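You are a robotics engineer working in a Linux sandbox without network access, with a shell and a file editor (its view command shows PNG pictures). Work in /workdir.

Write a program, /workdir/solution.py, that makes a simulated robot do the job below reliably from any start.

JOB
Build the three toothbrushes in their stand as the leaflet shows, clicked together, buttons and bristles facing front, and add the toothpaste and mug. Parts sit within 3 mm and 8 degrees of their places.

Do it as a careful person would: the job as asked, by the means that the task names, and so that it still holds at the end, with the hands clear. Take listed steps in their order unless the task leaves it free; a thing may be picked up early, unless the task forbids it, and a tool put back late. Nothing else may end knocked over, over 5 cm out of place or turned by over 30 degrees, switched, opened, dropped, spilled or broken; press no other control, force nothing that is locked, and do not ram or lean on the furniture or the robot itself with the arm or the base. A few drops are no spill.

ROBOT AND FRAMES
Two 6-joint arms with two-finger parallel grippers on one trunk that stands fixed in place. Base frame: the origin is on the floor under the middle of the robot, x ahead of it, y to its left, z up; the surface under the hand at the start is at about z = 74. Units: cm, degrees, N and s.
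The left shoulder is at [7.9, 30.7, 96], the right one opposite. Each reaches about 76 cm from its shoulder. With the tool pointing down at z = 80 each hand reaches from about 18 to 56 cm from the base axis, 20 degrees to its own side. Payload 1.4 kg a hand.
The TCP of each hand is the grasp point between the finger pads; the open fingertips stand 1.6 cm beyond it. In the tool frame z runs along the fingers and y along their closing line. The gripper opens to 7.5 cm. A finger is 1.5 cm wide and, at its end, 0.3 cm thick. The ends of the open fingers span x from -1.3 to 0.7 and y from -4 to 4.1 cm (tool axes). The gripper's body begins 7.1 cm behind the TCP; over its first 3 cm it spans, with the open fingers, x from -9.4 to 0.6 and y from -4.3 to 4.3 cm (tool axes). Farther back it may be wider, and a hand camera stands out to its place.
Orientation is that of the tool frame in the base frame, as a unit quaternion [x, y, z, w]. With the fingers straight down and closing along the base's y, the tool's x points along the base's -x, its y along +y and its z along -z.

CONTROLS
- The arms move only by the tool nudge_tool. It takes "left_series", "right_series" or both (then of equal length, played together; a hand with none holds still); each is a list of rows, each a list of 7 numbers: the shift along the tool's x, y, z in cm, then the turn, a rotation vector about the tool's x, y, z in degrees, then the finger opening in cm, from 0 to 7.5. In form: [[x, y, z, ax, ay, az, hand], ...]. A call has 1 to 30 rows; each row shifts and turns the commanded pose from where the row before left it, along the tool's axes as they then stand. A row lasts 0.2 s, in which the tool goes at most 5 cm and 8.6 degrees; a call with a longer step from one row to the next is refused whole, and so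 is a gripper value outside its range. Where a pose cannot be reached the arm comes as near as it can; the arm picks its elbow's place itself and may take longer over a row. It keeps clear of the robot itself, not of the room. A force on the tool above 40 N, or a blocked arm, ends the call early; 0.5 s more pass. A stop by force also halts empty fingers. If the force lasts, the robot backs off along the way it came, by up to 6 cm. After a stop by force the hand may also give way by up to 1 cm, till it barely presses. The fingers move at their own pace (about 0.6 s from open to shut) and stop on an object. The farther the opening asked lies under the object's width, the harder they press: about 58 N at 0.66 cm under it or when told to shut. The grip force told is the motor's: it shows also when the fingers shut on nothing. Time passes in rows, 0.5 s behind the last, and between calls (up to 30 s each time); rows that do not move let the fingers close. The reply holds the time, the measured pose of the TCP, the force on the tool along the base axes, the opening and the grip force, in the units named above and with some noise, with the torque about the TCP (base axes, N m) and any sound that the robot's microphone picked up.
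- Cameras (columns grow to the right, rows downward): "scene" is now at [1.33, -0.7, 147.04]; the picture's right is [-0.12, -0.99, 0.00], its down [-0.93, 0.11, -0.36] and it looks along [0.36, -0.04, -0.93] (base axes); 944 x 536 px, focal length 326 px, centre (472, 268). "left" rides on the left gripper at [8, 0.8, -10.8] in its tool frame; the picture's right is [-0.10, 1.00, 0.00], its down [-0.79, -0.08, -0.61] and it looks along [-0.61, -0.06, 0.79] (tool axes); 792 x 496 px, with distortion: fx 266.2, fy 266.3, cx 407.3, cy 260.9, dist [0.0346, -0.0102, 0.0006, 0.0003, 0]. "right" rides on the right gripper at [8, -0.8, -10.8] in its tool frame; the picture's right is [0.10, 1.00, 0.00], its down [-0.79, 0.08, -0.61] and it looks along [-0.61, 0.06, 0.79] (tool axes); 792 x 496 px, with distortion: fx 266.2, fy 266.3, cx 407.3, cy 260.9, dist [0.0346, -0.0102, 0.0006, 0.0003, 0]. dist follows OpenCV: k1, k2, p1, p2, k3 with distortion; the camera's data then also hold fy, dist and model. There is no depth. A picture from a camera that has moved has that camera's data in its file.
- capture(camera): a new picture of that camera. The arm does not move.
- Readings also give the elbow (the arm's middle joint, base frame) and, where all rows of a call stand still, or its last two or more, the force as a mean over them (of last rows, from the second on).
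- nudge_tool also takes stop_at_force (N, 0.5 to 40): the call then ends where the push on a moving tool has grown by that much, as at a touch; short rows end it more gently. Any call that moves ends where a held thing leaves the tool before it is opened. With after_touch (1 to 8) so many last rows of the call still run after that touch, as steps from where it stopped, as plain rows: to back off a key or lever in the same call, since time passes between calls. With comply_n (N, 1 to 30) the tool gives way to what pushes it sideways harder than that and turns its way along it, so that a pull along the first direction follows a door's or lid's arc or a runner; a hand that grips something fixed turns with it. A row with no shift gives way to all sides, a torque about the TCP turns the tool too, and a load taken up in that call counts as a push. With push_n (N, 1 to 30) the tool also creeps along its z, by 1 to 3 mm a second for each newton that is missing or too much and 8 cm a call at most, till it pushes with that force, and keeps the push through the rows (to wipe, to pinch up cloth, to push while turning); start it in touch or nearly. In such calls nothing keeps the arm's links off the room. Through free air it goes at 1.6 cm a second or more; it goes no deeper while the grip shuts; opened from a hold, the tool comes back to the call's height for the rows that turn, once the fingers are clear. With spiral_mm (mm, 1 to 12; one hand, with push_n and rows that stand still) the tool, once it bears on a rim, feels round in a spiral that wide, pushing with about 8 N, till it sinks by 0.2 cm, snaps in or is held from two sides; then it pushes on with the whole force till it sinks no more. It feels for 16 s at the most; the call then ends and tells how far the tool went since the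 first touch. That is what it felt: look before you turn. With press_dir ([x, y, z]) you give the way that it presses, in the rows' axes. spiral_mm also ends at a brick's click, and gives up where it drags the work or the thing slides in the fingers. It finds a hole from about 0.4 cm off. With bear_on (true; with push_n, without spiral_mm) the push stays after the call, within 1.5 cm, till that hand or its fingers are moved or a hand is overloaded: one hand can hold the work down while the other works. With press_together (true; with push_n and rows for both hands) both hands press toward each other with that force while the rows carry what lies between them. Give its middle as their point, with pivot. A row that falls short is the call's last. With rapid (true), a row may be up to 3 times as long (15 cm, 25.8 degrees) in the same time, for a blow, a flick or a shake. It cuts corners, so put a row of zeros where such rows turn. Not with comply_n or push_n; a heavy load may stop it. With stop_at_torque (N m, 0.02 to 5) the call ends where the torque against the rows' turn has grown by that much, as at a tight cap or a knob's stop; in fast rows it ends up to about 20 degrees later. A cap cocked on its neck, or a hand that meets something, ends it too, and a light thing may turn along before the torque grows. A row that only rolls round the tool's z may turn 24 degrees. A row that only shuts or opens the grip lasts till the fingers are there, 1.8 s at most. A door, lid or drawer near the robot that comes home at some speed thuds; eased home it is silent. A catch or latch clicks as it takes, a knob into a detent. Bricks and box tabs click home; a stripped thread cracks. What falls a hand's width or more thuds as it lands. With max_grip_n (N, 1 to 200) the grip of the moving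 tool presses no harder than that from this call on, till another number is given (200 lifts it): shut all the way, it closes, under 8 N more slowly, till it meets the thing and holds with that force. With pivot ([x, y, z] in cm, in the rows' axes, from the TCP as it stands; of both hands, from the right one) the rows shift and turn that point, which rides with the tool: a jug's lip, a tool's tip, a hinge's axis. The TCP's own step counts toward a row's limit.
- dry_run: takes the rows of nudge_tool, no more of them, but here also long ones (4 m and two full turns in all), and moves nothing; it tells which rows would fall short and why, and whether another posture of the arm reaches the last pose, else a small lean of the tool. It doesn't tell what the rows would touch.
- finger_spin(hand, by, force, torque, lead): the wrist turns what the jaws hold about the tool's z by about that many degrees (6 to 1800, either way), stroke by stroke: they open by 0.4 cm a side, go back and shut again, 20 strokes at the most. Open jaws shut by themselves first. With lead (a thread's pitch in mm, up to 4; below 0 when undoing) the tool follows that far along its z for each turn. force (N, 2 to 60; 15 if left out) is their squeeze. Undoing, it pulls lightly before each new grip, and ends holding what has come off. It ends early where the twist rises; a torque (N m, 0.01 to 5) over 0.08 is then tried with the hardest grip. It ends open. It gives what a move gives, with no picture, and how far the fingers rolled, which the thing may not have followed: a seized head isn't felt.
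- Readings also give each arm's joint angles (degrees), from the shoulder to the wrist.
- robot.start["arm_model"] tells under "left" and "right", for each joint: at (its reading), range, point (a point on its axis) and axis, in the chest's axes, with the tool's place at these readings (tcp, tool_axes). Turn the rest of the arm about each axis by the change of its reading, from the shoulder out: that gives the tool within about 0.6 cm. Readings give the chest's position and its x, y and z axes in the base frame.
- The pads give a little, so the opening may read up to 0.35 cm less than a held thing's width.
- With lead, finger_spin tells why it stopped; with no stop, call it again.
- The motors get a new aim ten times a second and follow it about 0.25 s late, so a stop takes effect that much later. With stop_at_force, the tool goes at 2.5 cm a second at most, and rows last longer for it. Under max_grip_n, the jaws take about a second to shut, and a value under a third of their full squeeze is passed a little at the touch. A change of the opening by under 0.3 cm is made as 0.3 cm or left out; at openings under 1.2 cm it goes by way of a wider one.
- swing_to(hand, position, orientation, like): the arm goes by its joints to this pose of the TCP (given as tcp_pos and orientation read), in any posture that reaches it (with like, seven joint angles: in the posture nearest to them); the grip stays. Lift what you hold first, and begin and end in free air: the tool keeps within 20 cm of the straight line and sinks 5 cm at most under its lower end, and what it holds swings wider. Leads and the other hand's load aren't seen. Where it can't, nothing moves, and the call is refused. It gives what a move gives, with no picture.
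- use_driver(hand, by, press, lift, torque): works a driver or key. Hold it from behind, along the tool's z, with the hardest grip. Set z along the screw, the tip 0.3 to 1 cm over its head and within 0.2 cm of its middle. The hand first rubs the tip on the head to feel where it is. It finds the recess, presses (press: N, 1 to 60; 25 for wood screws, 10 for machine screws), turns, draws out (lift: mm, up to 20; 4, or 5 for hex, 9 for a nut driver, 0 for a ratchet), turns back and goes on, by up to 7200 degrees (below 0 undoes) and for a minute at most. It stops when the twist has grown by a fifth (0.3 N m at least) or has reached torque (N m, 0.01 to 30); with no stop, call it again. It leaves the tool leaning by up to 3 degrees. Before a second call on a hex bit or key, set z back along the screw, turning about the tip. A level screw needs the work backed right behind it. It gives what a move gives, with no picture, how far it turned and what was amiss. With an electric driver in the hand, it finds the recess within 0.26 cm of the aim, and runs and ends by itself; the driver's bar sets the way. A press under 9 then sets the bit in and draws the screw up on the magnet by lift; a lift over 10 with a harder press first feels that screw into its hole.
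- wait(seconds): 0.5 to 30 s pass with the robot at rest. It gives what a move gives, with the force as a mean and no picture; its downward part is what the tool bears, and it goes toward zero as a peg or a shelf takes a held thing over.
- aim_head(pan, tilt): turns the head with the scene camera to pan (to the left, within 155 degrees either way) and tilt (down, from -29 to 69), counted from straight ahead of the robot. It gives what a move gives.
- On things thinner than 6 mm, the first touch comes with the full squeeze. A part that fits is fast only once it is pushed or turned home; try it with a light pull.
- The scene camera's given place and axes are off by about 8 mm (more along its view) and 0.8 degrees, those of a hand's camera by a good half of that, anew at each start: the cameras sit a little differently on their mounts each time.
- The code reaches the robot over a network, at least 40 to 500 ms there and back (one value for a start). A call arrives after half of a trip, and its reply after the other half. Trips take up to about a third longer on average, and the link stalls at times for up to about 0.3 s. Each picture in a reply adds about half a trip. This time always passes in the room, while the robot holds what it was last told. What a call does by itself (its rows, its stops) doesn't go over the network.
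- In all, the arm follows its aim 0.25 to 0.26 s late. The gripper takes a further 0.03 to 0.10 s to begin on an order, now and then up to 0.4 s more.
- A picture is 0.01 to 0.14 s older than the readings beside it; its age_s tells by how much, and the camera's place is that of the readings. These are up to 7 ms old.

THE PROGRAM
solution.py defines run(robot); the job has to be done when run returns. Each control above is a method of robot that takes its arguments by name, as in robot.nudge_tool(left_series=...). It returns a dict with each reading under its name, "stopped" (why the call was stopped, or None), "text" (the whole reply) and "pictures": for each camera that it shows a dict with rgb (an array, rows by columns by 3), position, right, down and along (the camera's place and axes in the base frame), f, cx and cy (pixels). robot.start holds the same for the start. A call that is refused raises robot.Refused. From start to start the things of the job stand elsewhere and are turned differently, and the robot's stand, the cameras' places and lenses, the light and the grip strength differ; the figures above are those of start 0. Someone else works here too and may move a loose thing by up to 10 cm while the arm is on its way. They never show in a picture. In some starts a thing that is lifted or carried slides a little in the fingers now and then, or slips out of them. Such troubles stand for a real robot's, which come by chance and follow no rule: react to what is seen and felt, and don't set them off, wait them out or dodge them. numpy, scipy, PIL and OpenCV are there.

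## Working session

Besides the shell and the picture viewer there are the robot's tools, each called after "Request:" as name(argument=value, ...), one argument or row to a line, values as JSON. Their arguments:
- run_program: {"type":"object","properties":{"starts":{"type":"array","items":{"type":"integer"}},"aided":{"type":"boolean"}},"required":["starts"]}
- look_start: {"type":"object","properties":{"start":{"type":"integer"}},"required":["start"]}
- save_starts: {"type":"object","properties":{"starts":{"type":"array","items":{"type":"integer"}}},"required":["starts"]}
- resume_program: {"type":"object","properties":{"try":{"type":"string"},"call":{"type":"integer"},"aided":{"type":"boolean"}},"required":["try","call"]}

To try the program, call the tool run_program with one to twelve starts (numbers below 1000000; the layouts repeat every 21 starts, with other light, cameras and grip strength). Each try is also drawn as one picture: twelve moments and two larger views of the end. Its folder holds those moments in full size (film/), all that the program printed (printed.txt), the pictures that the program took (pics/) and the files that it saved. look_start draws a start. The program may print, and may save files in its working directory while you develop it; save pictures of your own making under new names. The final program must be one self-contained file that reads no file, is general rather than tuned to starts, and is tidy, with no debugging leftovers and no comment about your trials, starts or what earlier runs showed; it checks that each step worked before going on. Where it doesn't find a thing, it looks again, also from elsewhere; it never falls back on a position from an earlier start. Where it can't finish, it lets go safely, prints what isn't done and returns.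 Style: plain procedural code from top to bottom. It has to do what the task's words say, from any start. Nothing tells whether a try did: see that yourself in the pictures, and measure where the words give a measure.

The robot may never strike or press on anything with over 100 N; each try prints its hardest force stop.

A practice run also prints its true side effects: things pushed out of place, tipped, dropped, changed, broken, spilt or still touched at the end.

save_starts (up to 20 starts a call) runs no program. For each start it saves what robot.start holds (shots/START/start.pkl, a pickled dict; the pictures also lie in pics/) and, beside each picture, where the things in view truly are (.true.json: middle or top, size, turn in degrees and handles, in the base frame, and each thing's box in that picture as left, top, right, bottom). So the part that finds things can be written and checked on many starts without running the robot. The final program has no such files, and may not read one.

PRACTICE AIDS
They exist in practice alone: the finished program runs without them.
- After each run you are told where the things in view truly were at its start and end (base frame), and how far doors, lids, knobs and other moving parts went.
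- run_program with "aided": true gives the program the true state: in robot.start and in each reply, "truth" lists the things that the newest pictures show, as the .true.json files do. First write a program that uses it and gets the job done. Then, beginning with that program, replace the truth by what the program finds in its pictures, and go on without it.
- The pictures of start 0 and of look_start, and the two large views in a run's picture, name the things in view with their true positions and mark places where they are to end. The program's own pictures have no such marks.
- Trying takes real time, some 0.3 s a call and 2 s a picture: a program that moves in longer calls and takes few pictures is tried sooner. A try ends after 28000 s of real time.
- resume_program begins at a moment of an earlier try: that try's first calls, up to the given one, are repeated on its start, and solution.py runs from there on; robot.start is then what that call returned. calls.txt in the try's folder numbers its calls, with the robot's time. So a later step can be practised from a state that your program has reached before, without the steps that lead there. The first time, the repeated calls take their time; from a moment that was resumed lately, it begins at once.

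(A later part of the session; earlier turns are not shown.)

```bash
cd /workdir/dev; cat src/50_scene.py src/60_plan.py src/61_legs.py
```

```text
# ---------------------------------------------------------------- finding things

def new_thing(kind, colour):
    """A thing's state. A rough pose is good enough to keep clear of the part, but not to grip it."""
    shape = stand_shape() if kind == "stand" else part_shape(kind, colour)
    return dict(zip(HANDLING, PARTS.get(kind, ())), kind=kind, colour=colour, shape=shape, pose=None, rough=False,
                yaw_doubt=0.7 if kind in PEG_ROWS else 180, pegged=kind in PEG_ROWS, placed=False, clicked=False,
                last_seen=np.array([45, 0, TABLE]), tries=0, stalls=0, misses=[])


def others(world, *left_out):
    """The things whose place is known, but for some."""
    return [thing for thing in world["things"]
            if thing["pose"] is not None and not any(thing is other for other in left_out)]


def in_the_way(world, view, *left_out):
    """What may hide a thing in a picture, as a list of (pose, shape)."""
    return view["robot"] + [(thing["pose"], thing["shape"]) for thing in others(world, world["board"], *left_out)]


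def box_gap(local, x, y, height, radius):
    beside = np.hypot(np.maximum(abs(local[..., 0]) - x, 0), np.maximum(abs(local[..., 1]) - y, 0)) - radius
    beyond = abs(local[..., 2] - height / 2) - height / 2
    return np.hypot(np.maximum(beside, 0), np.maximum(beyond, 0)) + np.minimum(np.maximum(beside, beyond), 0)


def gap_to(thing, points):
    """How far points are from a thing; below 0 inside it."""
    local = (points - thing["pose"][:3, 3]) @ thing["pose"][:3, :3]
    gaps = box_gap(local, *SIZES[thing["kind"]])
    if thing["kind"] == "board":
        local[..., 0] = abs(abs(local[..., 0]) - PEG_PITCH / 2) - PEG_PITCH / 2
        for kind, row in PEG_ROWS.items():
            gaps = np.minimum(gaps, box_gap(local - [0, row, 0], *PEG_SIZES[kind]))
    return gaps


def middle_of(thing, pose=None):
    return carry(thing["pose"] if pose is None else pose, [[0, 0, SIZES[thing["kind"]][2] / 2]])[0]


def fallen(thing):
    return tilt_of(thing["pose"]) > 12


def base_of(world, thing):
    """The part that a part goes into or onto, or None."""
    return next((other for other in world["parts"]
                 if other["kind"] == GOES_ON.get(thing["kind"]) and other["hole"] == thing["hole"]), None)


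def seat_of(world, thing):
    """The pose in which a part is to end."""
    hole = {"mug": MUG_HOLE, "tube": TUBE_HOLE}.get(thing["kind"]) or BRUSH_HOLES[thing["hole"]]
    return world["stand"]["pose"] @ shift([*hole, thing["home"]])


def at_seat(world, thing):
    """Whether a part stands in or on its seat, whichever way it is turned."""
    offset = (thing["pose"] - seat_of(world, thing))[:3, 3]
    return not fallen(thing) and norm(offset[:2]) < 0.9 and abs(offset[2]) < 1


def floors_at(world, thing, place):
    """The heights over the table on which a part may rest at a place."""
    floors = [0] + [SIZES[kind][2] for kind in SLABS
                    if world[kind]["pose"] is not None and gap_to(world[kind], [*place[:2], TABLE + 0.4]) < 1]
    return floors + [thing["home"]] * int(norm(place[:2] - seat_of(world, thing)[:2, 3]) < 2)


def match_patches(view, patches, height, yaws, known):
    """The pose on the table at which a pattern of (colour, x range, y range, weight) fits best."""
    grid = table_grid((10, 105), (-80, 80), 0.5, height)
    rgb = sample(view["rgb"], project(view, grid))
    for thing in known:
        rgb[gap_to(thing, grid) < 1.5] = view["wood"]
    charts = {colour: likeness(rgb, colour, view["wood"]).astype(np.float32) for colour, *_ in patches}
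    best = (-1, None)
    for yaw in yaws:
        x, y, _ = np.moveaxis(carry(spin(2, -yaw), table_grid((-28, 28.1), (-28, 28.1), 0.5)), -1, 0)
        kernels = dict.fromkeys(charts, 0)
        for colour, xs, ys, weight in patches:
            inside = (x > xs[0]) & (x < xs[1]) & (y > ys[0]) & (y < ys[1])
            kernels[colour] = kernels[colour] + weight * inside / inside.sum()
        score = sum(cv2.filter2D(charts[colour], -1, kernels[colour], borderType=cv2.BORDER_CONSTANT)
                    for colour in charts)
        if score.max() > best[0]:
            best = (score.max(), upright([*grid.reshape(-1, 3)[score.argmax(), :2], TABLE], yaw))
    return best


def find_slab(view, thing, known=()):
    """Finds the stand, the peg board or the cell block by its colour and the wood around it."""
    x, y, height, _ = SIZES[thing["kind"]]
    patches = [(thing["colour"], (-x, x), (-y, y), 0.6), ("wood", (-x, x), (y + 1, y + 3), 0.1),
               ("wood", (-x, x), (-y - 3, -y - 1), 0.1), ("wood", (x + 1, x + 3), (-y, y), 0.1),
               ("wood", (-x - 3, -x - 1), (-y, y), 0.1)]
    score, pose = match_patches(view, patches, TABLE + height, range(0, 180, 4), known)
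    fits = [fit(view, thing["shape"], pose @ spin(2, turn), [1.5, 1.5, 0.02, 0.02, 0.02, 3], 1.5) for turn in (0, 180)]
    best = max(fits, key=lambda result: result["share"])
    return best["pose"] if score > 0.55 else None


def find_leaflet(view, known):
    patches = [("white", (-20, 20), (0, 9), 0.5), ("wood", (-20, 20), (-2.5, 0), 0.3),
               ("wood", (-25, -22), (-1, 3), 0.1), ("wood", (22, 25), (-1, 3), 0.1)]
    score, pose = match_patches(view, patches, TABLE, range(-130, -49, 2), known)
    return pose @ spin(0, -LEAFLET_LEAN) if score > 0.6 else None


def find_table(view):
    """The corners (x, y) of the table's top."""
    grid = table_grid((10, 115), (-100, 100), 0.5)
    pixels = project(view, grid)
    wood = (likeness(sample(view["rgb"], pixels), "wood", view["wood"]) > 0.5) & in_picture(view, pixels)
    wood = cv2.morphologyEx(wood.astype(np.uint8), cv2.MORPH_OPEN, np.ones((7, 7)))
    labels = cv2.connectedComponents(wood)[1]
    middle = labels[(abs(grid[..., 1]) < 45) & (labels > 0)]
    return np.percentile(grid[labels == np.bincount(middle).argmax()][:, :2], [0.5, 99.5], axis=0)


def on_table(world, places, margin):
    """Whether places lie that far inside the table's edge and not behind the leaflet."""
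    places = np.asarray(places)
    inside = ((places[..., :2] > world["table"][0] + margin) & (places[..., :2] < world["table"][1] - margin)).all(-1)
    if world["leaflet"]["pose"] is not None:
        foot = world["leaflet"]["pose"] @ spin(0, LEAFLET_LEAN)
        local = (places - foot[:3, 3]) @ foot[:3, :3]
        inside &= (abs(local[..., 0]) > 21 + margin + 0.25 * local[..., 1]) | (local[..., 1] < -margin)
    return inside


def colour_along(view, pose, heights, colour):
    """How well a colour is seen along a pose's axis."""
    pixels = project(view, carry(pose, np.outer(np.linspace(*heights, 8), [0, 0, 1])))
    return likeness(sample(view["rgb"], pixels[None]), colour, view["wood"]).mean()


def pegs_of(board, kind):
    return board @ shift([[x, PEG_ROWS[kind], BOARD_TOP] for x in (-PEG_PITCH, 0, PEG_PITCH)])


def find_pegged(world, view):
    """Finds which way round the board lies, and which motor unit and which brush head stands on which peg."""
    parts = [thing for thing in world["parts"] if thing["pegged"]]
    options = []
    for board in world["board"]["pose"] @ spin(2, [0, 180]):
        poses, total = [], 0
        for thing in parts:
            pegs, heights = pegs_of(board, thing["kind"]), (5, 8) if thing["kind"] == "motor" else (0.5, 3)
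            scores = [colour_along(view, peg, heights, thing["colour"]) for peg in pegs]
            poses.append(pegs[np.argmax(scores)] if max(scores) > 0.15 else None)
            total += max(scores)
        options.append((total, board, poses))
    _, world["board"]["pose"], poses = max(options, key=lambda option: option[0])
    for thing, pose in zip(parts, poses):
        thing["pose"] = pose


def lying(thing, place, heading):
    """The pose of a thing that lies on its front, its middle over a place and its top toward heading."""
    _, _, length, radius = SIZES[thing["kind"]]
    return upright(place + np.array([0, 0, radius]), heading) @ spin(1, 90) @ spin(2, 90) @ shift([0, 0, -length / 2])


def patches_of(world, view, thing):
    """The middles of the patches of a thing's colour that no known thing accounts for."""
    mask = (likeness(view["rgb"], thing["colour"], view["wood"]) > 0.4).astype(np.uint8)
    for other in others(world, thing):
        for piece in other["shape"]:
            corners = carry(other["pose"], piece["points"])
            if piece["colour"] == thing["colour"] and (carry(inv(view["pose"]), corners)[:, 2] > 1).all():
                hull = cv2.convexHull(project(view, corners).round().astype(np.int32))
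                cv2.fillConvexPoly(mask, hull, 0)
                cv2.polylines(mask, [hull], True, 0, 5)
    _, _, stats, middles = cv2.connectedComponentsWithStats(mask)
    order = [number for number in np.argsort(-stats[:, 4]) if number and stats[number, 4] >= 8]
    return [middles[number] for number in order if on_table(world, point_at(view, middles[number], TABLE + 5), -2)][:6]


def guess_poses(world, view, thing):
    """The poses, upright or on its side, that a part may have where a picture shows its colour; the best first."""
    blockers, guesses = in_the_way(world, view, thing), []
    _, _, length, radius = SIZES[thing["kind"]]
    middle = np.mean([piece["middle"][2] for piece in thing["shape"] if piece["colour"] == thing["colour"]])
    yaws = np.arange(0, TURN_PERIOD.get(thing["kind"], 1), 30)
    for pixel in patches_of(world, view, thing):
        for floor in {0, thing["home"], *(SIZES[kind][2] for kind in SLABS)}:
            foot, side = (point_at(view, pixel, TABLE + floor + height) - [0, 0, height] for height in (middle, radius))
            poses = list(upright(foot, yaws)) * (floor in floors_at(world, thing, foot))
            if floor in floors_at(world, thing, side):
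                poses += list(lying(thing, side, np.arange(0, 360, 20)) @ shift([0, 0, length / 2 - middle]))
            reach = int(1.5 * view["focal"][0] / norm(side - view["pose"][:3, 3])) + 1
            for pose in poses:
                line = outline(view, thing["shape"], pose, blockers, 1.5)
                if len(line["points"]) >= 8 and on_table(world, middle_of(thing, pose), -1.5):
                    score = sweep(view, line, reach, 1 + reach // 8, 1 + reach / 12)[1]
                    guesses.append((score * min(1, len(line["points"]) / 25) ** 0.5 + 0.08 * (tilt_of(pose) < 1), pose))
    return [pose for score, pose in sorted(guesses, key=lambda guess: -guess[0]) if score > 0.3]


def find_loose(world, view, thing):
    """Looks for a part all over a picture. Returns its pose or None."""
    for pose in guess_poses(world, view, thing)[:1]:
        return fit(view, thing["shape"], pose, [1.5, 1.5, 0.02, 0.02, 0.02, 10], 1.5, in_the_way(world, view, thing),
                   shift(middle_of(thing, pose)))["pose"]
    return None


def arm_shape(arm):
    """A generous hull of an arm, as a blocker of the head's view."""
    elbow, knuckle, wrist, _ = base_error(arm, arm["model"]) @ links(arm["hand"], arm["joints"] + arm["model"][:6])
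    cube, tool = box(*[(-5, 5)] * 3), tool_at(arm)
    spots = [ARM_BASE[arm["hand"]], elbow[:3, 3], knuckle[:3, 3], wrist[:3, 3], carry(tool, [[-4.4, 0, -10]])[0]]
    hulls = [np.r_[start + cube, end + cube] for start, end in zip(spots, spots[1:])]
    hulls.append(carry(tool, np.r_[box((-2, 2), (-5, 5), (2.5,)), box((-10, 12), (-6, 6), (-14, -7))]))
    return np.eye(4), [solid(points, None, False) for points in hulls]


def scene_view(world):
    picture = world["robot"].capture(camera="scene")["pictures"]["scene"]
    view = make_view(picture, world["scene_error"] @ camera_pose(picture))
    return dict(view, wood=wood_colour(view), robot=[arm_shape(arm) for arm in world["arms"]])


def first_survey(world, view):
    """Finds the table and everything on it. Returns whether the stand is there."""
    stand = world["stand"]
    stand["pose"] = find_slab(view, stand)
    if stand["pose"] is None:
        return False
    seen = fit(view, stand["shape"], stand["pose"], [1, 1, 1, 0.5, 0.5, 1], 0.5)["pose"]
    stand["pose"] = upright([*seen[:2, 3], TABLE], yaw_of(seen))
    world["scene_error"] = stand["pose"] @ inv(seen)
    view["pose"] = world["scene_error"] @ view["pose"]
    world["table"] = find_table(view)
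    world["leaflet"]["pose"] = find_leaflet(view, [stand])
    for name in ("board", "block"):
        world[name]["pose"] = find_slab(view, world[name], [stand])
    if world["board"]["pose"] is not None:
        find_pegged(world, view)
    for thing in world["parts"][::-1]:
        if thing["pose"] is None:
            thing.update(pose=find_loose(world, view, thing), pegged=False, yaw_doubt=180)
            thing["rough"] = thing["pose"] is None or fallen(thing) or thing["pose"][2, 3] > TABLE + 0.4
    return True


def new_world(robot):
    parts = [new_thing(kind, "green" if kind == "battery" else colour) | dict(hole=colour)
             for kind in ("sleeve", "battery", "motor", "head") for colour in BRUSH_HOLES]
    parts += [new_thing("mug", "yellow"), new_thing("tube", "blue")]
    fixed = dict(stand=new_thing("stand", "white"), board=new_thing("board", "grey"),
                 block=new_thing("block", "grey"), leaflet=new_thing("leaflet", "white"))
    return dict(fixed, robot=robot, arms=[new_arm(robot, hand) for hand in SIDE], parts=parts,
                things=[*fixed.values(), *parts], scene_error=np.eye(4))
# ---------------------------------------------------------------- planning

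def hand_balls(opening):
    """Balls (x, y, z, radius) that fill the hand and its camera, in the tool frame."""
    balls = []
    for z, back, thickness, count in ((1.3, -1.0, 0.6, 2), (0.4, -1.7, 0.6, 3), (-0.6, -2.5, 0.7, 3),
                                      (-1.8, -3.8, 1.2, 4), (-3.2, -5.2, 2.0, 4), (-4.7, -6.8, 2.5, 4),
                                      (-6.3, -8.5, 2.7, 5)):
        for share in np.linspace(0, 1, count):
            radius = max(thickness * (1 - 0.45 * share) / 2, 0.3)
            x = (0.55 - radius) * (1 - share) + (back + radius) * share
            balls += [(x, side * (opening / 2 + radius), z, radius) for side in (1, -1)]
    balls += [(x, y, -8.8, 1.9) for x in (-7.8, -5.5, -3.3, -1.0) for y in (-3.1, -1, 1, 3.1)]
    balls += [(-4.4, 0, z, 3.4) for z in (-12.5, -16, -19.5)]
    return np.array(balls + [(8, 0, -10.9, 2.3), (5.5, 0, -12, 1.6), (3, 0, -12.8, 1.5), (0.5, 0, -13, 1.5)])


def load_balls(arm):
    thing, held = arm["load"]
    x, y, length, radius = SIZES[thing["kind"]]
    radius += max(x, y)
    heights = np.linspace(radius * 0.6, length - radius * 0.6, 7)
    return np.c_[carry(held, np.outer(heights, [0, 0, 1])), np.full(7, radius)]


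def body_gap(arm, elbow, points):
    """How far points of a hand are from the shelf and from their own upper arm."""
    shoulder = ARM_BASE[arm["hand"]]
    along = unit(elbow[:, None, :3, 3] - shoulder)
    nearest = shoulder + along * np.clip(((points - shoulder) * along).sum(-1, keepdims=True), 0, UPPER_ARM)
    return np.minimum(norm(points - np.clip(points, *SHELF), axis=-1), norm(points - nearest, axis=-1) - UPPER_ARM_RADIUS)


def clearance(arm, joints, balls, things):
    """For each set of joint readings, how far each ball and the arm stay from the table, the robot and the things."""
    elbow, knuckle, wrist, tool = base_error(arm, arm["model"]) @ links(arm["hand"], joints + arm["model"][:6])
    limbs = [knuckle + share * (elbow - knuckle) for share in (0, 0.2, 0.4)] + [(knuckle + wrist) / 2]
    hand = carry(tool @ motion(arm["model"][12:]), balls[:, :3])
    points = np.concatenate([hand, np.stack(limbs, 1)[..., :3, 3], carry(wrist, [[4, 0, 0], [7.2, 0, 0]])], axis=1)
    gaps = np.minimum(points[..., 2] - TABLE, norm(points[..., :2], axis=-1) - TRUNK_RADIUS)
    gaps[:, :len(balls)] = np.minimum(gaps[:, :len(balls)], body_gap(arm, elbow, hand))
    for thing in things:
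        gaps = np.minimum(gaps, gap_to(thing, points))
    return gaps - np.r_[balls[:, 3], [4.5] * 4, [3.2] * 2]


def least_gap(world, arm, joints, opening):
    """For each set of joint readings, how near the arm, its hand and its load come to anything."""
    balls, things = hand_balls(max(opening, arm["width"])), others(world)
    if arm["load"]:
        balls, things = np.r_[balls, load_balls(arm)], others(world, arm["load"][0])
    return clearance(arm, joints, balls, things).min(1)


def way_points(arm, goal):
    """Joint readings that a way may pass through: over and beside its start, its middle and its goal."""
    anchors = np.linspace(arm["joints"], goal, 3)
    sideways = [(0, 0), *((5 * x, 5 * y) for x in (-1, 0, 1) for y in (-1, 0, 1) if x or y), (-12, 0), (0, 12), (0, -12)]
    offsets = [(*side, height) for side in sideways for height in (0, 3, 7, 12, 19)]
    beside = joints_for(arm, shift(offsets)[:, None] @ tool_at(arm, anchors))
    raised = anchors + np.outer((8, 16, 28, 44), [0, -1, 0, 1, 0, 0])[:, None]
    return np.r_[beside[joint_room(beside) > 3], np.clip(raised, JOINT_RANGE[0] + 3, JOINT_RANGE[1] - 3).reshape(-1, 6)]


def danger(gaps, wanted):
    """What each cm of a way costs on top of its length, where it leaves less room than is wanted."""
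    return 5 * np.maximum(1 - gaps / wanted, 0) ** 2 + 40 * np.maximum(0.8 - gaps, 0) ** 2


def route(world, arm, goal, opening, wanted):
    """A short way to a set of joint readings that keeps clear of everything and carries a load low.

    Returns joint readings along it and the gap at each. The legs between way points are first
    only estimated, and measured when they come to lie on the best way.
    """
    nodes = np.r_[[arm["joints"], goal], way_points(arm, goal)]
    gaps = least_gap(world, arm, nodes, opening)
    kept = (gaps > min(gaps[:2].min(), 1.5)) | (np.arange(len(nodes)) < 2)
    nodes, risks = nodes[kept], danger(gaps[kept], wanted)
    marks = carry(tool_at(arm, nodes), [[0, 0, 0], WRIST_CENTRE, arm["mount"][:3, 3]])
    lengths = norm(marks[:, None] - marks, axis=-1).max(-1)
    heights = (marks[:, 0, 2] - TABLE) * bool(arm["load"]) / 50
    plain = 4 + lengths * (1 + heights[:, None] + heights)
    costs, legs = 1.15 * plain + 1.5 * (risks[:, None] + risks), {}
    while True:
        before, way = dijkstra(costs, indices=1, return_predecessors=True)[1], [0]
        while way[-1] != 1:
            way.append(before[way[-1]])
        unmeasured = [leg for leg in zip(way, way[1:]) if leg not in legs]
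        if not unmeasured:
            return [np.concatenate(pieces) for pieces in zip(*(legs[leg] for leg in zip(way, way[1:])))]
        for start, end in unmeasured:
            joints = np.linspace(nodes[start], nodes[end], 3 + int(lengths[start, end] / 1.2))
            gaps = least_gap(world, arm, joints, opening)
            legs[start, end] = joints, gaps
            costs[end, start] = plain[start, end] + lengths[start, end] * danger(gaps, wanted).mean()
def standing_grips(thing):
    """The ways to hold a standing part, in its own frame.

    Each has the tool's pose, a pose clear of the part to come from, the part's width between the
    fingers, an opening and a cost. A flat hand holds with its very tips, and a brush head higher
    up, to keep off the table. The tube is better held by its faces than by its edges.
    """
    _, _, height, radius = SIZES[thing["kind"]]
    turns = {"tube": (0, 180, 90, -90), "head": (-90, 90)}.get(thing["kind"], range(-180, 180, 15))
    turn, pitch = np.reshape(np.meshgrid(turns, PITCHES), (2, -1))
    level = thing["grip"] + (thing["kind"] == "head") * 1.6 * ramp(pitch, 54, 62)
    tool = hand_pose(np.outer(level, [0, 0, 1]), turn, pitch) @ shift(np.outer(ramp(pitch, 44, 54), [0, 0, -0.9]))
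    clear = np.where(pitch[:, None, None] < 50, lifted(tool, height - thing["grip"] + 2.8),
                     lifted(tool, 1.5) @ shift([0, 0, -radius - 3.5]))
    by_edges = (thing["kind"] == "tube") & (abs(turn) == 90)
    return dict(tool=tool, clear=clear, width=thing["width"] + 2.9 * by_edges,
                opening=np.minimum(thing["width"] + 1.8 + 3.3 * by_edges, 7.3), cost=2.0 * by_edges)


def underside(thing):
    """The direction in a fallen part's own frame, as a turn about its axis, that points down."""
    return np.degrees(np.arctan2(-thing["pose"][2, 1], -thing["pose"][2, 0]))


def fallen_grips(thing):
    """The ways to hold a part that lies on its side, with the fingertips just over what it lies on.

    The low pitches are the ones that can stand it up. A short part may also be held by its ends.
    """
    _, _, length, radius = SIZES[thing["kind"]]
    choices = [(level, pitch, roll, spare) for level in FALLEN_GRIPS[thing["kind"]] for pitch in FALLEN_PITCHES
               for roll in (0, 180) for spare in (1, 2)]
    choices += [(length / 2, 90, roll, 1.6) for roll in (90, -90) if length < 5.5]
    level, pitch, roll, spare = np.transpose(choices)
    tool = hand_pose(np.outer(level, [0, 0, 1]), 0, pitch) @ spin(2, roll)
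    tip_depth = 1.6 * tool[:, 0, 2] + np.maximum(0.35 * tool[:, 0, 0], -0.79 * tool[:, 0, 0])
    back = np.clip((tip_depth - radius + 0.25) / tool[:, 0, 2], 0, 1.5)
    tool = spin(2, underside(thing)) @ tool @ shift(np.outer(back, [0, 0, -1]))
    by_ends = abs(roll) == 90
    width = np.where(by_ends, length, 2 * radius - 0.2 * (thing["kind"] == "head"))
    return dict(tool=tool, clear=tool @ shift([0, 0, -radius - 4]), width=width, opening=np.minimum(width + spare, 7.3),
                cost=((level - 0.45 * length) / 3) ** 2 + 0.5 * (2 - spare) + 2.0 * by_ends)


def grip_costs(world, thing, poses, grips, rise, left_out=None):
    """How awkward it is to hold a part at poses and lift it, by (pose, arm, grip); infinite if impossible.

    What counts: nearness to things and to the joints' ends, a view that another part blocks,
    and likeness to a try that has failed.
    """
    if len(poses) > 100:
        return np.concatenate([grip_costs(world, thing, some, grips, rise) for some in np.array_split(poses, 16)])
    tools, things = poses[:, None] @ grips["tool"], others(world, thing, left_out)
    pitches = np.degrees(np.arcsin(np.clip(-tools[..., 2, 0], -1, 1)))
    feet, middles = poses[:, None, :3, 3] + [0, 0, 1], (tools + poses[:, None])[..., :3, 3] / 2
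    costs = np.full((len(poses), len(world["arms"]), len(grips["tool"])), np.inf)
    for number, arm in enumerate(world["arms"]):
        joints, clear = joints_for(arm, tools), joints_for(arm, poses[:, None] @ grips["clear"])
        room = np.min([joint_room(joints), joint_room(clear), joint_room(joints_for(arm, lifted(tools, rise)))], 0)
        gaps = np.full(room.shape, -1.0)
        for opening in set(grips["opening"]):
            chosen, balls = (room > 3) & (grips["opening"] == opening), hand_balls(opening)
            each = np.minimum(clearance(arm, joints[chosen], balls, things),
                              clearance(arm, clear[chosen], balls, things) - 0.4)
            each[:, np.flatnonzero(balls[:, 2] > 0)] *= 2.5
            gaps[chosen] = each.min(1)
        near, far = ((poses[:, None] @ grips[name] @ arm["mount"])[..., :3, 3] for name in ("tool", "clear"))
        rays = np.concatenate([np.linspace(eye, target, 7)[1:-1] for eye, target in ((near, middles), (near, feet), (far, middles))])
        sight = np.min([gap_to(other, rays).min(0) for other in things if other["kind"] in PARTS], 0, initial=1)
        cost = (3 * np.maximum(1.3 - gaps, 0) ** 2 + 3 * np.maximum(1 - room / 16, 0) ** 2 + 6 * ramp(sight, 1, -1) ** 2
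                + ((pitches - 20) / 28) ** 2 + (joints[..., 4] / 70) ** 2 + (joints[..., 5] / 130) ** 2)
        for hand, tool in thing["misses"]:
            unlike = (norm(((tools - tool) * [2, 2, 2, 0.25])[..., :3, :], axis=(-2, -1))) ** 2
            cost += 3 * np.exp(-unlike) * (hand == arm["hand"])
        costs[:, number] = np.where((gaps > 0.1) & arm["ready"], cost, np.inf)
    return costs


def free_spots(world, thing, on_side):
    """Poses in which a part can be set down on the table, well away from everything."""
    _, _, length, radius = SIZES[thing["kind"]]
    places = table_grid((26, 63), (-48, 49), 6.0).reshape(-1, 3)
    gaps = np.min([gap_to(other, places + [0, 0, 0.5]) for other in others(world, thing)], axis=0)
    places = places[on_table(world, places, 6 + 4 * on_side) & (gaps > 3.5 + (length / 2 if on_side else radius))]
    if on_side:
        return (lying(thing, places[:, None], np.arange(0, 360, 15)) @ spin(2, -90 - underside(thing))).reshape(-1, 4, 4)
    return upright(places[:, None], np.arange(0, 360, 15)).reshape(-1, 4, 4)


def spot_costs(world, thing, spots, grips):
    """The costs of the grips at spots on the table, the nearer spots being better."""
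    ways = norm(spots[:, :2, 3] - thing["pose"][:2, 3], axis=1)
    return grip_costs(world, thing, spots, grips, LIFT) + ways[:, None, None] / 60


def take_costs(world, thing, grips):
    base = base_of(world, thing) if at_seat(world, thing) else None
    return grip_costs(world, thing, thing["pose"][None], grips, LIFT, base)[0] + grips["cost"]


def seat_costs(world, thing, grips):
    """The turns that a part may have in its seat, and the costs of the grips there."""
    spins = spin(2, np.arange(0, 360, TURN_PERIOD.get(thing["kind"], 15)))
    goals = lifted(seat_of(world, thing), thing["release"] - thing["home"]) @ spins
    return spins, grip_costs(world, thing, goals, grips, thing["hover"] + 0.8 - thing["release"], base_of(world, thing))


def cheapest(world, total, grips):
    """The leg with the least of costs given by (goal, arm, grip), or None."""
    if not np.isfinite(total).any():
        return None
    goal, arm, grip = np.unravel_index(total.argmin(), total.shape)
    return dict({name: values[grip] for name, values in grips.items()}, arm=world["arms"][arm], goal=goal, cost=total.min())


def plan_leg(world, thing):
    """The next carry of a part, or None if there is no way.

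    A standing part goes to its seat and a fallen one to a spot where it can stand; where no single
    grip does that well, it is first set down somewhere else.
    """
    if fallen(thing):
        grips, goals = fallen_grips(thing), free_spots(world, thing, False)
        put = spot_costs(world, thing, goals, grips)
    else:
        grips = standing_grips(thing)
        goals, put = seat_costs(world, thing, grips)
    take, onward, direct = take_costs(world, thing, grips), put.min(0, initial=np.inf), len(goals)
    if (take + onward).min() > take.min() + onward.min() + RELAY_COST:
        spots = free_spots(world, thing, fallen(thing))
        rest = spot_costs(world, thing, spots, grips)
        for _ in range(2):
            stay = (rest + onward + grips["cost"]).min((1, 2), keepdims=True) + RELAY_COST
            onward = np.minimum(onward, (rest + stay).min(0, initial=np.inf))
        goals, put = np.r_[goals, spots], np.r_[put, rest + stay]
    leg = cheapest(world, take + put, grips)
    return leg and dict(leg, to_seat=leg["goal"] < direct and not fallen(thing), goal=goals[leg["goal"]])


def best_order(world, parts):
    """The cost and the order in which standing parts are least in each other's way."""
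    options = [(np.inf if parts else 0, [])]
    for thing in parts:
        grips = standing_grips(thing)
        take, put = take_costs(world, thing, grips), seat_costs(world, thing, grips)[1]
        cost = min((take + put).min(), take.min() + put.min() + 1.5 * RELAY_COST, 100)
        pose, thing["pose"] = thing["pose"], seat_of(world, thing)
        later, order = best_order(world, [other for other in parts if other is not thing])
        thing["pose"] = pose
        options.append((cost + later, [thing, *order]))
    return min(options, key=lambda option: option[0])
```

```bash
cd /workdir/dev; cat src/70_sight.py src/75_survey.py
```

```text
# ---------------------------------------------------------------- the hands' cameras

def travel(world, arm, goal, opening=None, settle=False):
    """Moves to a set of joint readings, around whatever is in the way. Returns whether it got there.

    The arm slows down near things, and settles before it enters a narrow place. After a stop it
    tries a way with more room.
    """
    opening = arm["opening"] if opening is None else opening
    for wanted in (3.5, 6, 9):
        if arm["adrift"]:
            anchor(arm)
        way, gaps = route(world, arm, goal, opening, wanted)
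        strides = np.clip(minimum_filter1d(gaps, 5), 1, 3 if arm["load"] else 4)
        halt = np.flatnonzero(gaps > 2.5).max(initial=0) * (gaps[-1] < 1.5)
        if halt and not glide(arm, way[:halt], strides[:halt], opening, True):
            continue
        if glide(arm, way[halt:], strides[halt:], opening, settle):
            return True
    return False


def make_room(world, working=None):
    """Parks the arms, but for one that is to work."""
    for arm in world["arms"]:
        if arm is not working and abs(arm["joints"] - PARKED[arm["hand"]]).max() > 4:
            travel(world, arm, PARKED[arm["hand"]])


def look(arm):
    """A picture of a hand's camera, placed by the arm's model."""
    picture = arm["robot"].capture(camera=arm["hand"])["pictures"][arm["hand"]]
    arm["joints"] = solve_joints(arm["hand"], camera_pose(picture) @ inv(arm["told_mount"]))
    view = make_view(picture, tool_at(arm) @ arm["mount"])
    view.update(wood=arm["wood"], tool=tool_at(arm), robot=[(tool_at(arm), hand_shape(arm["width"]))])
    return view


def camera_spread(arm, joints):
    """How unsure the model leaves the camera's pose, along the camera's axes."""
    camera = tool_at(arm, joints) @ arm["mount"]
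    rows = slopes(lambda model: step_between(camera, tool_at(arm, joints, model) @ arm["mount"]), arm["model"])[1]
    return np.sqrt(((rows @ arm["doubt"]) * rows).sum(-1))


def see_stand(world, arm, view):
    """Fits the stand to a hand's picture. Each good fit is kept for the arm's model."""
    stand = world["stand"]
    blockers = in_the_way(world, view, stand, world["block"], world["leaflet"])
    spread = 1.5 * camera_spread(arm, arm["joints"]) + np.repeat([0.3, 0.5], 3)
    search = spread[:2].max() + np.radians(spread[3:5].max()) * norm(stand["pose"][:3, 3] - view["pose"][:3, 3])
    best = dict(share=0)
    for depth, roll in ((0, 0), (0, 1), (0, -1), (1, 0), (-1, 0), (1, 1), (-1, -1), (1, -1), (-1, 1)):
        guess = view["pose"] @ motion(spread * [0, 0, depth, 0, 0, roll]) @ inv(view["pose"]) @ stand["pose"]
        seen = fit(view, stand["shape"], guess, spread, search, blockers, view["pose"])
        best = max(best, seen, key=lambda result: result["share"])
        if best["share"] > 0.72:
            break
    if best["share"] < 0.5 or best["count"] < 40:
        return None
    scatter = inv(best["firm"] + np.diag(0.1 / spread ** 2)) + np.diag(np.repeat([0.06, 0.12], 3) ** 2)
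    camera = stand["pose"] @ inv(best["pose"]) @ view["pose"]
    arm["sights"].append((arm["joints"], camera, np.linalg.cholesky(inv(scatter)).T))
    return best["pose"]


def refit_model(arm):
    """Fits the arm's errors to all the pictures of the stand that its camera has taken."""
    joints, cameras, weights = map(np.array, zip(*arm["sights"]))

    def misses(model):
        steps = step_between(cameras, tool_at(arm, joints, model) @ arm["mount"])
        return np.r_[np.einsum("nij,nj->ni", weights, steps).ravel(), model / MODEL_SPREAD]

    solution = least_squares(misses, arm["model"], loss="soft_l1", f_scale=2)
    arm["model"], arm["doubt"] = solution.x, inv(solution.jac.T @ solution.jac)


def refit_mount(arm, views):
    """Finds where the camera sits on the hand, from the fingers in its pictures."""
    for search in (1.3, 0):
        firm, pull = np.diag([6.0] * 3), 6.0 * (arm["mount"] - arm["told_mount"])[:3, 3]
        for view in views:
            seen = fit(dict(view, pose=arm["mount"]), view["robot"][0][1], np.eye(4), [1] * 3 + [0.001] * 3, search)
            if seen["share"] > 0.7:
                firm, pull = firm + seen["firm"][:3, :3], pull + seen["firm"][:3, :3] @ seen["pose"][:3, 3]
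        arm["mount"] = shift(-np.linalg.solve(firm, pull)) @ arm["mount"]


def outlooks(arm, target, points):
    """Joint readings, over the arm's part of the table, at which its camera has the points in view."""
    side = SIDE[arm["hand"]]
    heading, reach, height, turn, pitch = np.reshape(np.meshgrid(
        range(-60, 21, 16), (26, 34, 42, 50, 58), (88, 94, 100, 106), (-40, -20, 0, 20, 40), (0, 15, 30, 45)), (5, -1))
    angle = np.radians(side * heading)
    places = np.c_[ARM_BASE[arm["hand"]][:2] + reach[:, None] * np.c_[np.cos(angle), np.sin(angle)], height]
    tools = hand_pose(places, np.degrees(np.arctan2(*(target[:2] - places[:, :2]).T[::-1])) + turn, pitch)
    local = carry(inv(tools @ arm["mount"]), points)
    across, down = np.moveaxis(local[..., :2] / np.maximum(local[..., 2:], 0.01), -1, 0)
    in_view = (abs(across) < 1.2) & (down > -0.8) & (down < -0.05 + 0.3 * np.maximum(abs(across) - 0.3, 0))
    joints = joints_for(arm, tools)
    chosen = (joint_room(joints) > 12) & (abs(joints[:, 0]) < 62) & (in_view.mean(1) > 0.75)
    return joints[chosen], norm(local[chosen], axis=-1).mean(1)


def calibrate(world, arm):
    """Looks at the stand from several sides, to learn where this arm's hand and camera truly are."""
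    stand, views, woods = world["stand"]["pose"], [], []
    points = carry(stand, box(np.linspace(-16, 16, 5), (-4, 4), (STAND_TOP,)))
    for number in range(12):
        joints, distances = outlooks(arm, stand[:3, 3], points)
        spread = camera_spread(arm, joints)
        doubt = norm(spread * np.repeat([1, 0.25], 3), axis=1)
        spare = clearance(arm, joints, hand_balls(7.5), others(world)).min(1) - 2.5 - 1.5 * doubt
        worth = np.log(doubt) - distances / (50 if arm["sights"] else 10) + 3 * np.minimum(spare, 0)
        for view in views:
            worth -= np.exp(-(norm(joints - view["joints"], axis=1) / 25) ** 2)
        travel(world, arm, joints[worth.argmax()], (5.5, 2.5)[number % 2])
        view = look(arm)
        woods.append(wood_colour(view))
        view["joints"], view["wood"] = arm["joints"], np.nanmedian(woods, axis=0)
        arm["wood"] = view["wood"]
        views.append(view)
        if see_stand(world, arm, view) is not None:
            refit_model(arm)
        if len(arm["sights"]) >= 7:
            break
    if len(arm["sights"]) >= 4:
        refit_mount(arm, views)
        refit_model(arm)
        arm["ready"] = True
# ---------------------------------------------------------------- keeping track of things

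def move_slab(world, slab, pose):
    """Gives the stand, the board or the block a new pose, along with the parts on it."""
    for thing in world["parts"]:
        if thing["pose"] is not None and dict(stand=thing["placed"], board=thing["pegged"]).get(slab["kind"]):
            thing["pose"] = pose @ inv(slab["pose"]) @ thing["pose"]
    slab["pose"] = pose


def gone(world, view, thing):
    """Whether the head's picture has a thing's place in plain view, and the thing isn't there."""
    whole = outline(view, thing["shape"], thing["pose"], (), 1.5)
    line = outline(view, thing["shape"], thing["pose"], in_the_way(world, view, thing), 1.5)
    if len(line["points"]) < max(8, 0.7 * len(whole["points"])):
        return False
    return sweep(view, line, 4, 1, 1.2)[1] < 0.22


def relocate(world, view, thing):
    """Looks all over a picture for a part that isn't where it was. Returns whether it is found."""
    pose = find_loose(world, view, thing)
    if pose is not None:
        thing.update(pose=pose, rough=True)
    return pose is not None


def survey(world):
    """Checks with the head's camera that everything is still in its place, and looks for what is not."""
    view, held = scene_view(world), [arm["load"][0] for arm in world["arms"] if arm["load"]]
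    lost = [thing for thing in others(world, world["leaflet"], *held) if not thing["rough"] and gone(world, view, thing)]
    if not lost:
        return
    make_room(world)
    view = scene_view(world)
    for thing in lost:
        if not gone(world, view, thing):
            continue
        if thing["kind"] in PARTS:
            thing.update(placed=False, rough=True)
            relocate(world, view, thing)
        elif (pose := find_slab(view, thing, others(world, thing, *world["parts"]))) is not None:
            turn = wrap(yaw_of(pose) - yaw_of(thing["pose"]), 180)
            move_slab(world, thing, upright(pose[:3, 3], yaw_of(thing["pose"]) + turn))


def in_sleeve(world, view, battery):
    """Whether a hand's picture shows a battery all the way down in its sleeve: the mouth filled, and no green over it."""
    sleeve = base_of(world, battery)
    blockers = in_the_way(world, view, sleeve, battery)
    body = fit(view, sleeve["shape"][:2], seat_of(world, sleeve), [0.3, 0.3, 0.12, 0.3, 0.3, 0.01], 1.0, blockers)
    mouth = fit(view, sleeve["shape"][2:], body["pose"], [0.03, 0.03, 0.03, 0.3, 0.3, 0.01], 0, blockers)
    return (body["share"] > 0.45 and 0 < mouth["share"] < 0.87
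            and colour_along(view, body["pose"], (5.7, 6.4), battery["colour"]) < 0.5)


def search(world, thing):
    """Looks for a part whose place is unknown: with the head, then with the hands, place by place.

    A battery that was last seen near its sleeve may have dropped into it.
    """
    seat = seat_of(world, thing)
    if thing["kind"] == "battery" and norm(thing["last_seen"][:2] - seat[:2, 3]) < 4:
        view = look_at(world, thing, seat[:3, 3] + [0, 0, 4.5], 5, (15, 30, 45), [])
        if view is not None and in_sleeve(world, view, thing):
            thing.update(pose=seat, rough=False)
            return True
    make_room(world)
    if relocate(world, scene_view(world), thing):
        return True
    places = table_grid((36, 61), (-45, 46), 22.0).reshape(-1, 3)
    for place in sorted(places, key=lambda place: norm(place - thing["last_seen"])):
        view = look_at(world, thing, place, 22, (0, 15, 30, 45), [], (0, 60, -60)[thing["stalls"] % 3])
        if view is not None and relocate(world, view, thing):
            return True
    return False


def look_at(world, thing, point, distance, pitches, views, heading=None):
    """A hand's picture of a point from a side that the views haven't had, or along a heading; or None."""
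    turn, pitch = np.reshape(np.meshgrid(range(-180, 180, 15), pitches), (2, -1))
    tool = hand_pose(np.zeros(3), turn, pitch) @ shift([0, 0, -distance])
    grips = dict(tool=tool, clear=tool, opening=np.full(len(turn), 7.3))
    costs = grip_costs(world, thing, shift([point]), grips, 0)
    for number, arm in enumerate(world["arms"]):
        for view in views:
            unlike = norm(unit((tool @ arm["mount"])[:, :3, 3]) - unit(view["pose"][:3, 3] - point), axis=1)
            costs[0, number] += 6 * np.exp(-(unlike / 0.7) ** 2) + (view["hand"] != arm["hand"])
    if heading is not None:
        costs += (wrap(turn - heading) / 25) ** 2
    leg = cheapest(world, costs, grips)
    if leg is None:
        return None
    make_room(world, leg["arm"])
    travel(world, leg["arm"], joints_for(leg["arm"], shift(point) @ leg["tool"]), leg["opening"])
    return dict(look(leg["arm"]), hand=leg["arm"]["hand"])


def fit_views(world, views, thing, pose):
    """Fits a part to pictures from several sides at once. Returns how well it fits, and its pose."""
    spread = np.array([1.0, 1.0, 0.8, 8, 8, 8] if tilt_of(pose) > 1 else [1.0, 1.0, 0.8, 3, 3, 0.01])
    prior, camera_doubt = np.diag(spread ** -2), np.diag(np.repeat([0.12, 0.5], 3) ** 2)
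    for search in (2.0, 0.7):
        frame, firm, pull = shift(middle_of(thing, pose)), prior, np.zeros(6)
        fits = [fit(view, thing["shape"], pose, spread, search, in_the_way(world, view, thing), frame) for view in views]
        for seen in fits:
            if seen["share"] > 0.35:
                trust = inv(np.eye(6) + seen["firm"] @ camera_doubt)
                firm = firm + trust @ seen["firm"]
                pull = pull + trust @ (seen["firm"] + prior) @ step_between(frame, seen["pose"] @ inv(pose) @ frame)
        pose = frame @ motion(np.linalg.solve(firm, pull)) @ inv(frame) @ pose
    fits = [fit(view, thing["shape"], pose, [0.15, 0.15, 0.15, 1, 1, 1], 0.3, in_the_way(world, view, thing), frame)
            for view in views]
    return np.mean([seen["share"] * shows_colour(view, thing, seen) for view, seen in zip(views, fits)]), pose


def come_to_rest(world, thing, pose):
    """A measured pose, set onto what the part stands or lies on if it is nearly there."""
    on_side, middle = tilt_of(pose) > 12, middle_of(thing, pose)
    if not on_side:
        pose = upright(middle - [0, 0, SIZES[thing["kind"]][2] / 2], yaw_of(pose))
    gaps = (middle[2] - SIZES[thing["kind"]][3] if on_side else pose[2, 3]) - TABLE - floors_at(world, thing, middle)
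    gap = min(gaps, key=abs)
    return lifted(pose, -gap) if abs(gap) < 0.6 and (not on_side or abs(tilt_of(pose) - 90) < 7) else pose


def inspect(world, thing):
    """Looks at a part from two sides to learn just how it stands or lies. Returns whether it is there."""
    views, before = [], thing["pose"]
    guesses = [before] + [seat_of(world, thing)] * int(norm((before - seat_of(world, thing))[:2, 3]) < 8)
    for _ in range(2):
        view = look_at(world, thing, middle_of(thing), 6 + SIZES[thing["kind"]][2] / 2, (0, 15, 30, 45, 55), views)
        if view is None:
            break
        views.append(view)
        guesses += [pose for pose in guess_poses(world, view, thing) if norm((pose - before)[:2, 3]) < 18][:5]
    rolls = (0, 90, 180, 270) if thing["kind"] == "head" else (0,)
    fits = [fit_views(world, views, thing, pose @ spin(2, roll)) for pose in guesses for roll in rolls if views]
    share, pose = max(fits, key=lambda result: result[0], default=(0, None))
    if share < 0.35:
        thing.update(pose=None, last_seen=before[:3, 3], pegged=False)
        return False
    if thing["pegged"] and norm((pose - before)[:3, 3]) < 1:
        thing.update(pose=before, rough=False)
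    else:
        thing.update(pose=come_to_rest(world, thing, pose), rough=False, pegged=False, yaw_doubt=180)
    return True


def see_turn(world, view, thing):
    """Which way a standing part faces, by its button, bristles or crimp in a hand's picture.

    Returns the turn and its doubt, or None.
    """
    blockers, body, mark = in_the_way(world, view, thing), thing["shape"][:-1], thing["shape"][-1:]
    if thing["kind"] == "tube":
        body, mark = mark, body
    pose = fit(view, body, thing["pose"], [0.4, 0.4, 0.12, 0.3, 0.3, 0.01], 1.0, blockers)["pose"]
    best = (0.3, None)
    for turned in pose @ spin(2, np.arange(0, TURN_PERIOD[thing["kind"]], 8)):
        line = outline(view, mark, turned, [*blockers, (pose, body)], 1.5)
        if len(line["points"]) > 20:
            best = max(best, (sweep(view, line, 1)[1], turned), key=lambda option: option[0])
    if best[1] is None:
        return None
    spread = np.array([0.1, 0.1, 0.12, 0.3, 0.3, 8])
    seen = fit(view, thing["shape"], best[1], spread, 0, blockers)
    return (yaw_of(seen["pose"]), 1 + 2 * narrowed(spread, seen)[5]) if seen["share"] > 0.55 else None


def find_turn(world, thing):
    """Looks at a standing part from one side after another until its turn is known. Returns whether it is."""
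    kind, place, views, readings = thing["kind"], thing["pose"][:3, 3], [], []
    while thing["yaw_doubt"] > 3 and len(views) < 6:
        facing = yaw_of(thing["pose"]) + 90 if readings and kind == "motor" else None
        view = look_at(world, thing, place + [0, 0, MARK_HEIGHTS[kind]], 5,
                       (0, 15, 30, 45, 55) if kind == "tube" else (15, 25, 35, 45, 55), views, facing)
        if view is None:
            break
        views.append(view)
        readings += filter(None, [see_turn(world, view, thing)])
        for yaw, _ in readings:
            offsets, doubts = wrap(np.array(readings)[:, 0] - yaw, TURN_PERIOD[kind]), np.array(readings)[:, 1]
            weights = (abs(offsets) < 10) / doubts ** 2
            if weights.sum() ** -0.5 < thing["yaw_doubt"]:
                thing.update(pose=upright(place, yaw + offsets @ weights / weights.sum()), yaw_doubt=weights.sum() ** -0.5)
    return thing["yaw_doubt"] < 6


def see_part(world, view, thing, search):
    """Fits a part that stands or lies near its known pose to a hand's picture. Returns whether it is there.

    Its size in the picture tells little about its distance, so a fit that leaves its height counts less.
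    """
    yaw = 3 if fallen(thing) else min(thing["yaw_doubt"], 10) if thing["kind"] in TURN_PERIOD else 0.01
    blockers, best = in_the_way(world, view, thing), dict(share=0.55)
    for reach, height in ((0, 0.12), (search, 0.12), (search, 0.02)):
        spread = np.array([search / 3, search / 3, height, 0.3, 0.3, yaw])
        seen = fit(view, thing["shape"], thing["pose"], spread, reach, blockers, shift(middle_of(thing)))
        seen["share"] -= max(abs((seen["pose"] - thing["pose"])[2, 3]) - 0.3, 0)
        if seen["share"] > best["share"] and shows_colour(view, thing, seen):
            best = dict(seen, doubt=1 + 2 * narrowed(spread, seen)[5])
    if "pose" in best:
        thing.update(pose=best["pose"], yaw_doubt=min(thing["yaw_doubt"], best["doubt"]))
    return "pose" in best


def shows_colour(view, thing, seen):
    """Whether a part's colour lines the outline that was fitted for it, or fills it."""
    own = seen["line"]["colours"] == thing["colour"] if seen["count"] else []
    if not any(own):
        return False
    pixels, normals = seen["line"]["pixels"][own], seen["line"]["normals"][own]
    rings = np.linspace(pixels - 3 * normals, pixels.mean(0), 5)[:-1]
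    return likeness(sample(view["rgb"], rings), thing["colour"], view["wood"]).mean(1).max() > 0.3


def see_board(world, view):
    """Sharpens the board's pose, and with it the turn that its parts share."""
    board = world["board"]
    seen = fit(view, board["shape"], board["pose"], [0.7, 0.7, 0.2, 0.3, 0.3, 2], 1.5, in_the_way(world, view))
    if seen["share"] > 0.5 and seen["count"] > 50:
        board["pose"] = upright([*seen["pose"][:2, 3], TABLE], yaw_of(seen["pose"]))
        for thing in world["parts"]:
            if thing["pegged"] and thing["pose"] is not None:
                thing["pose"] = min(pegs_of(board["pose"], thing["kind"]), key=lambda peg: norm((peg - thing["pose"])[:3, 3]))
```

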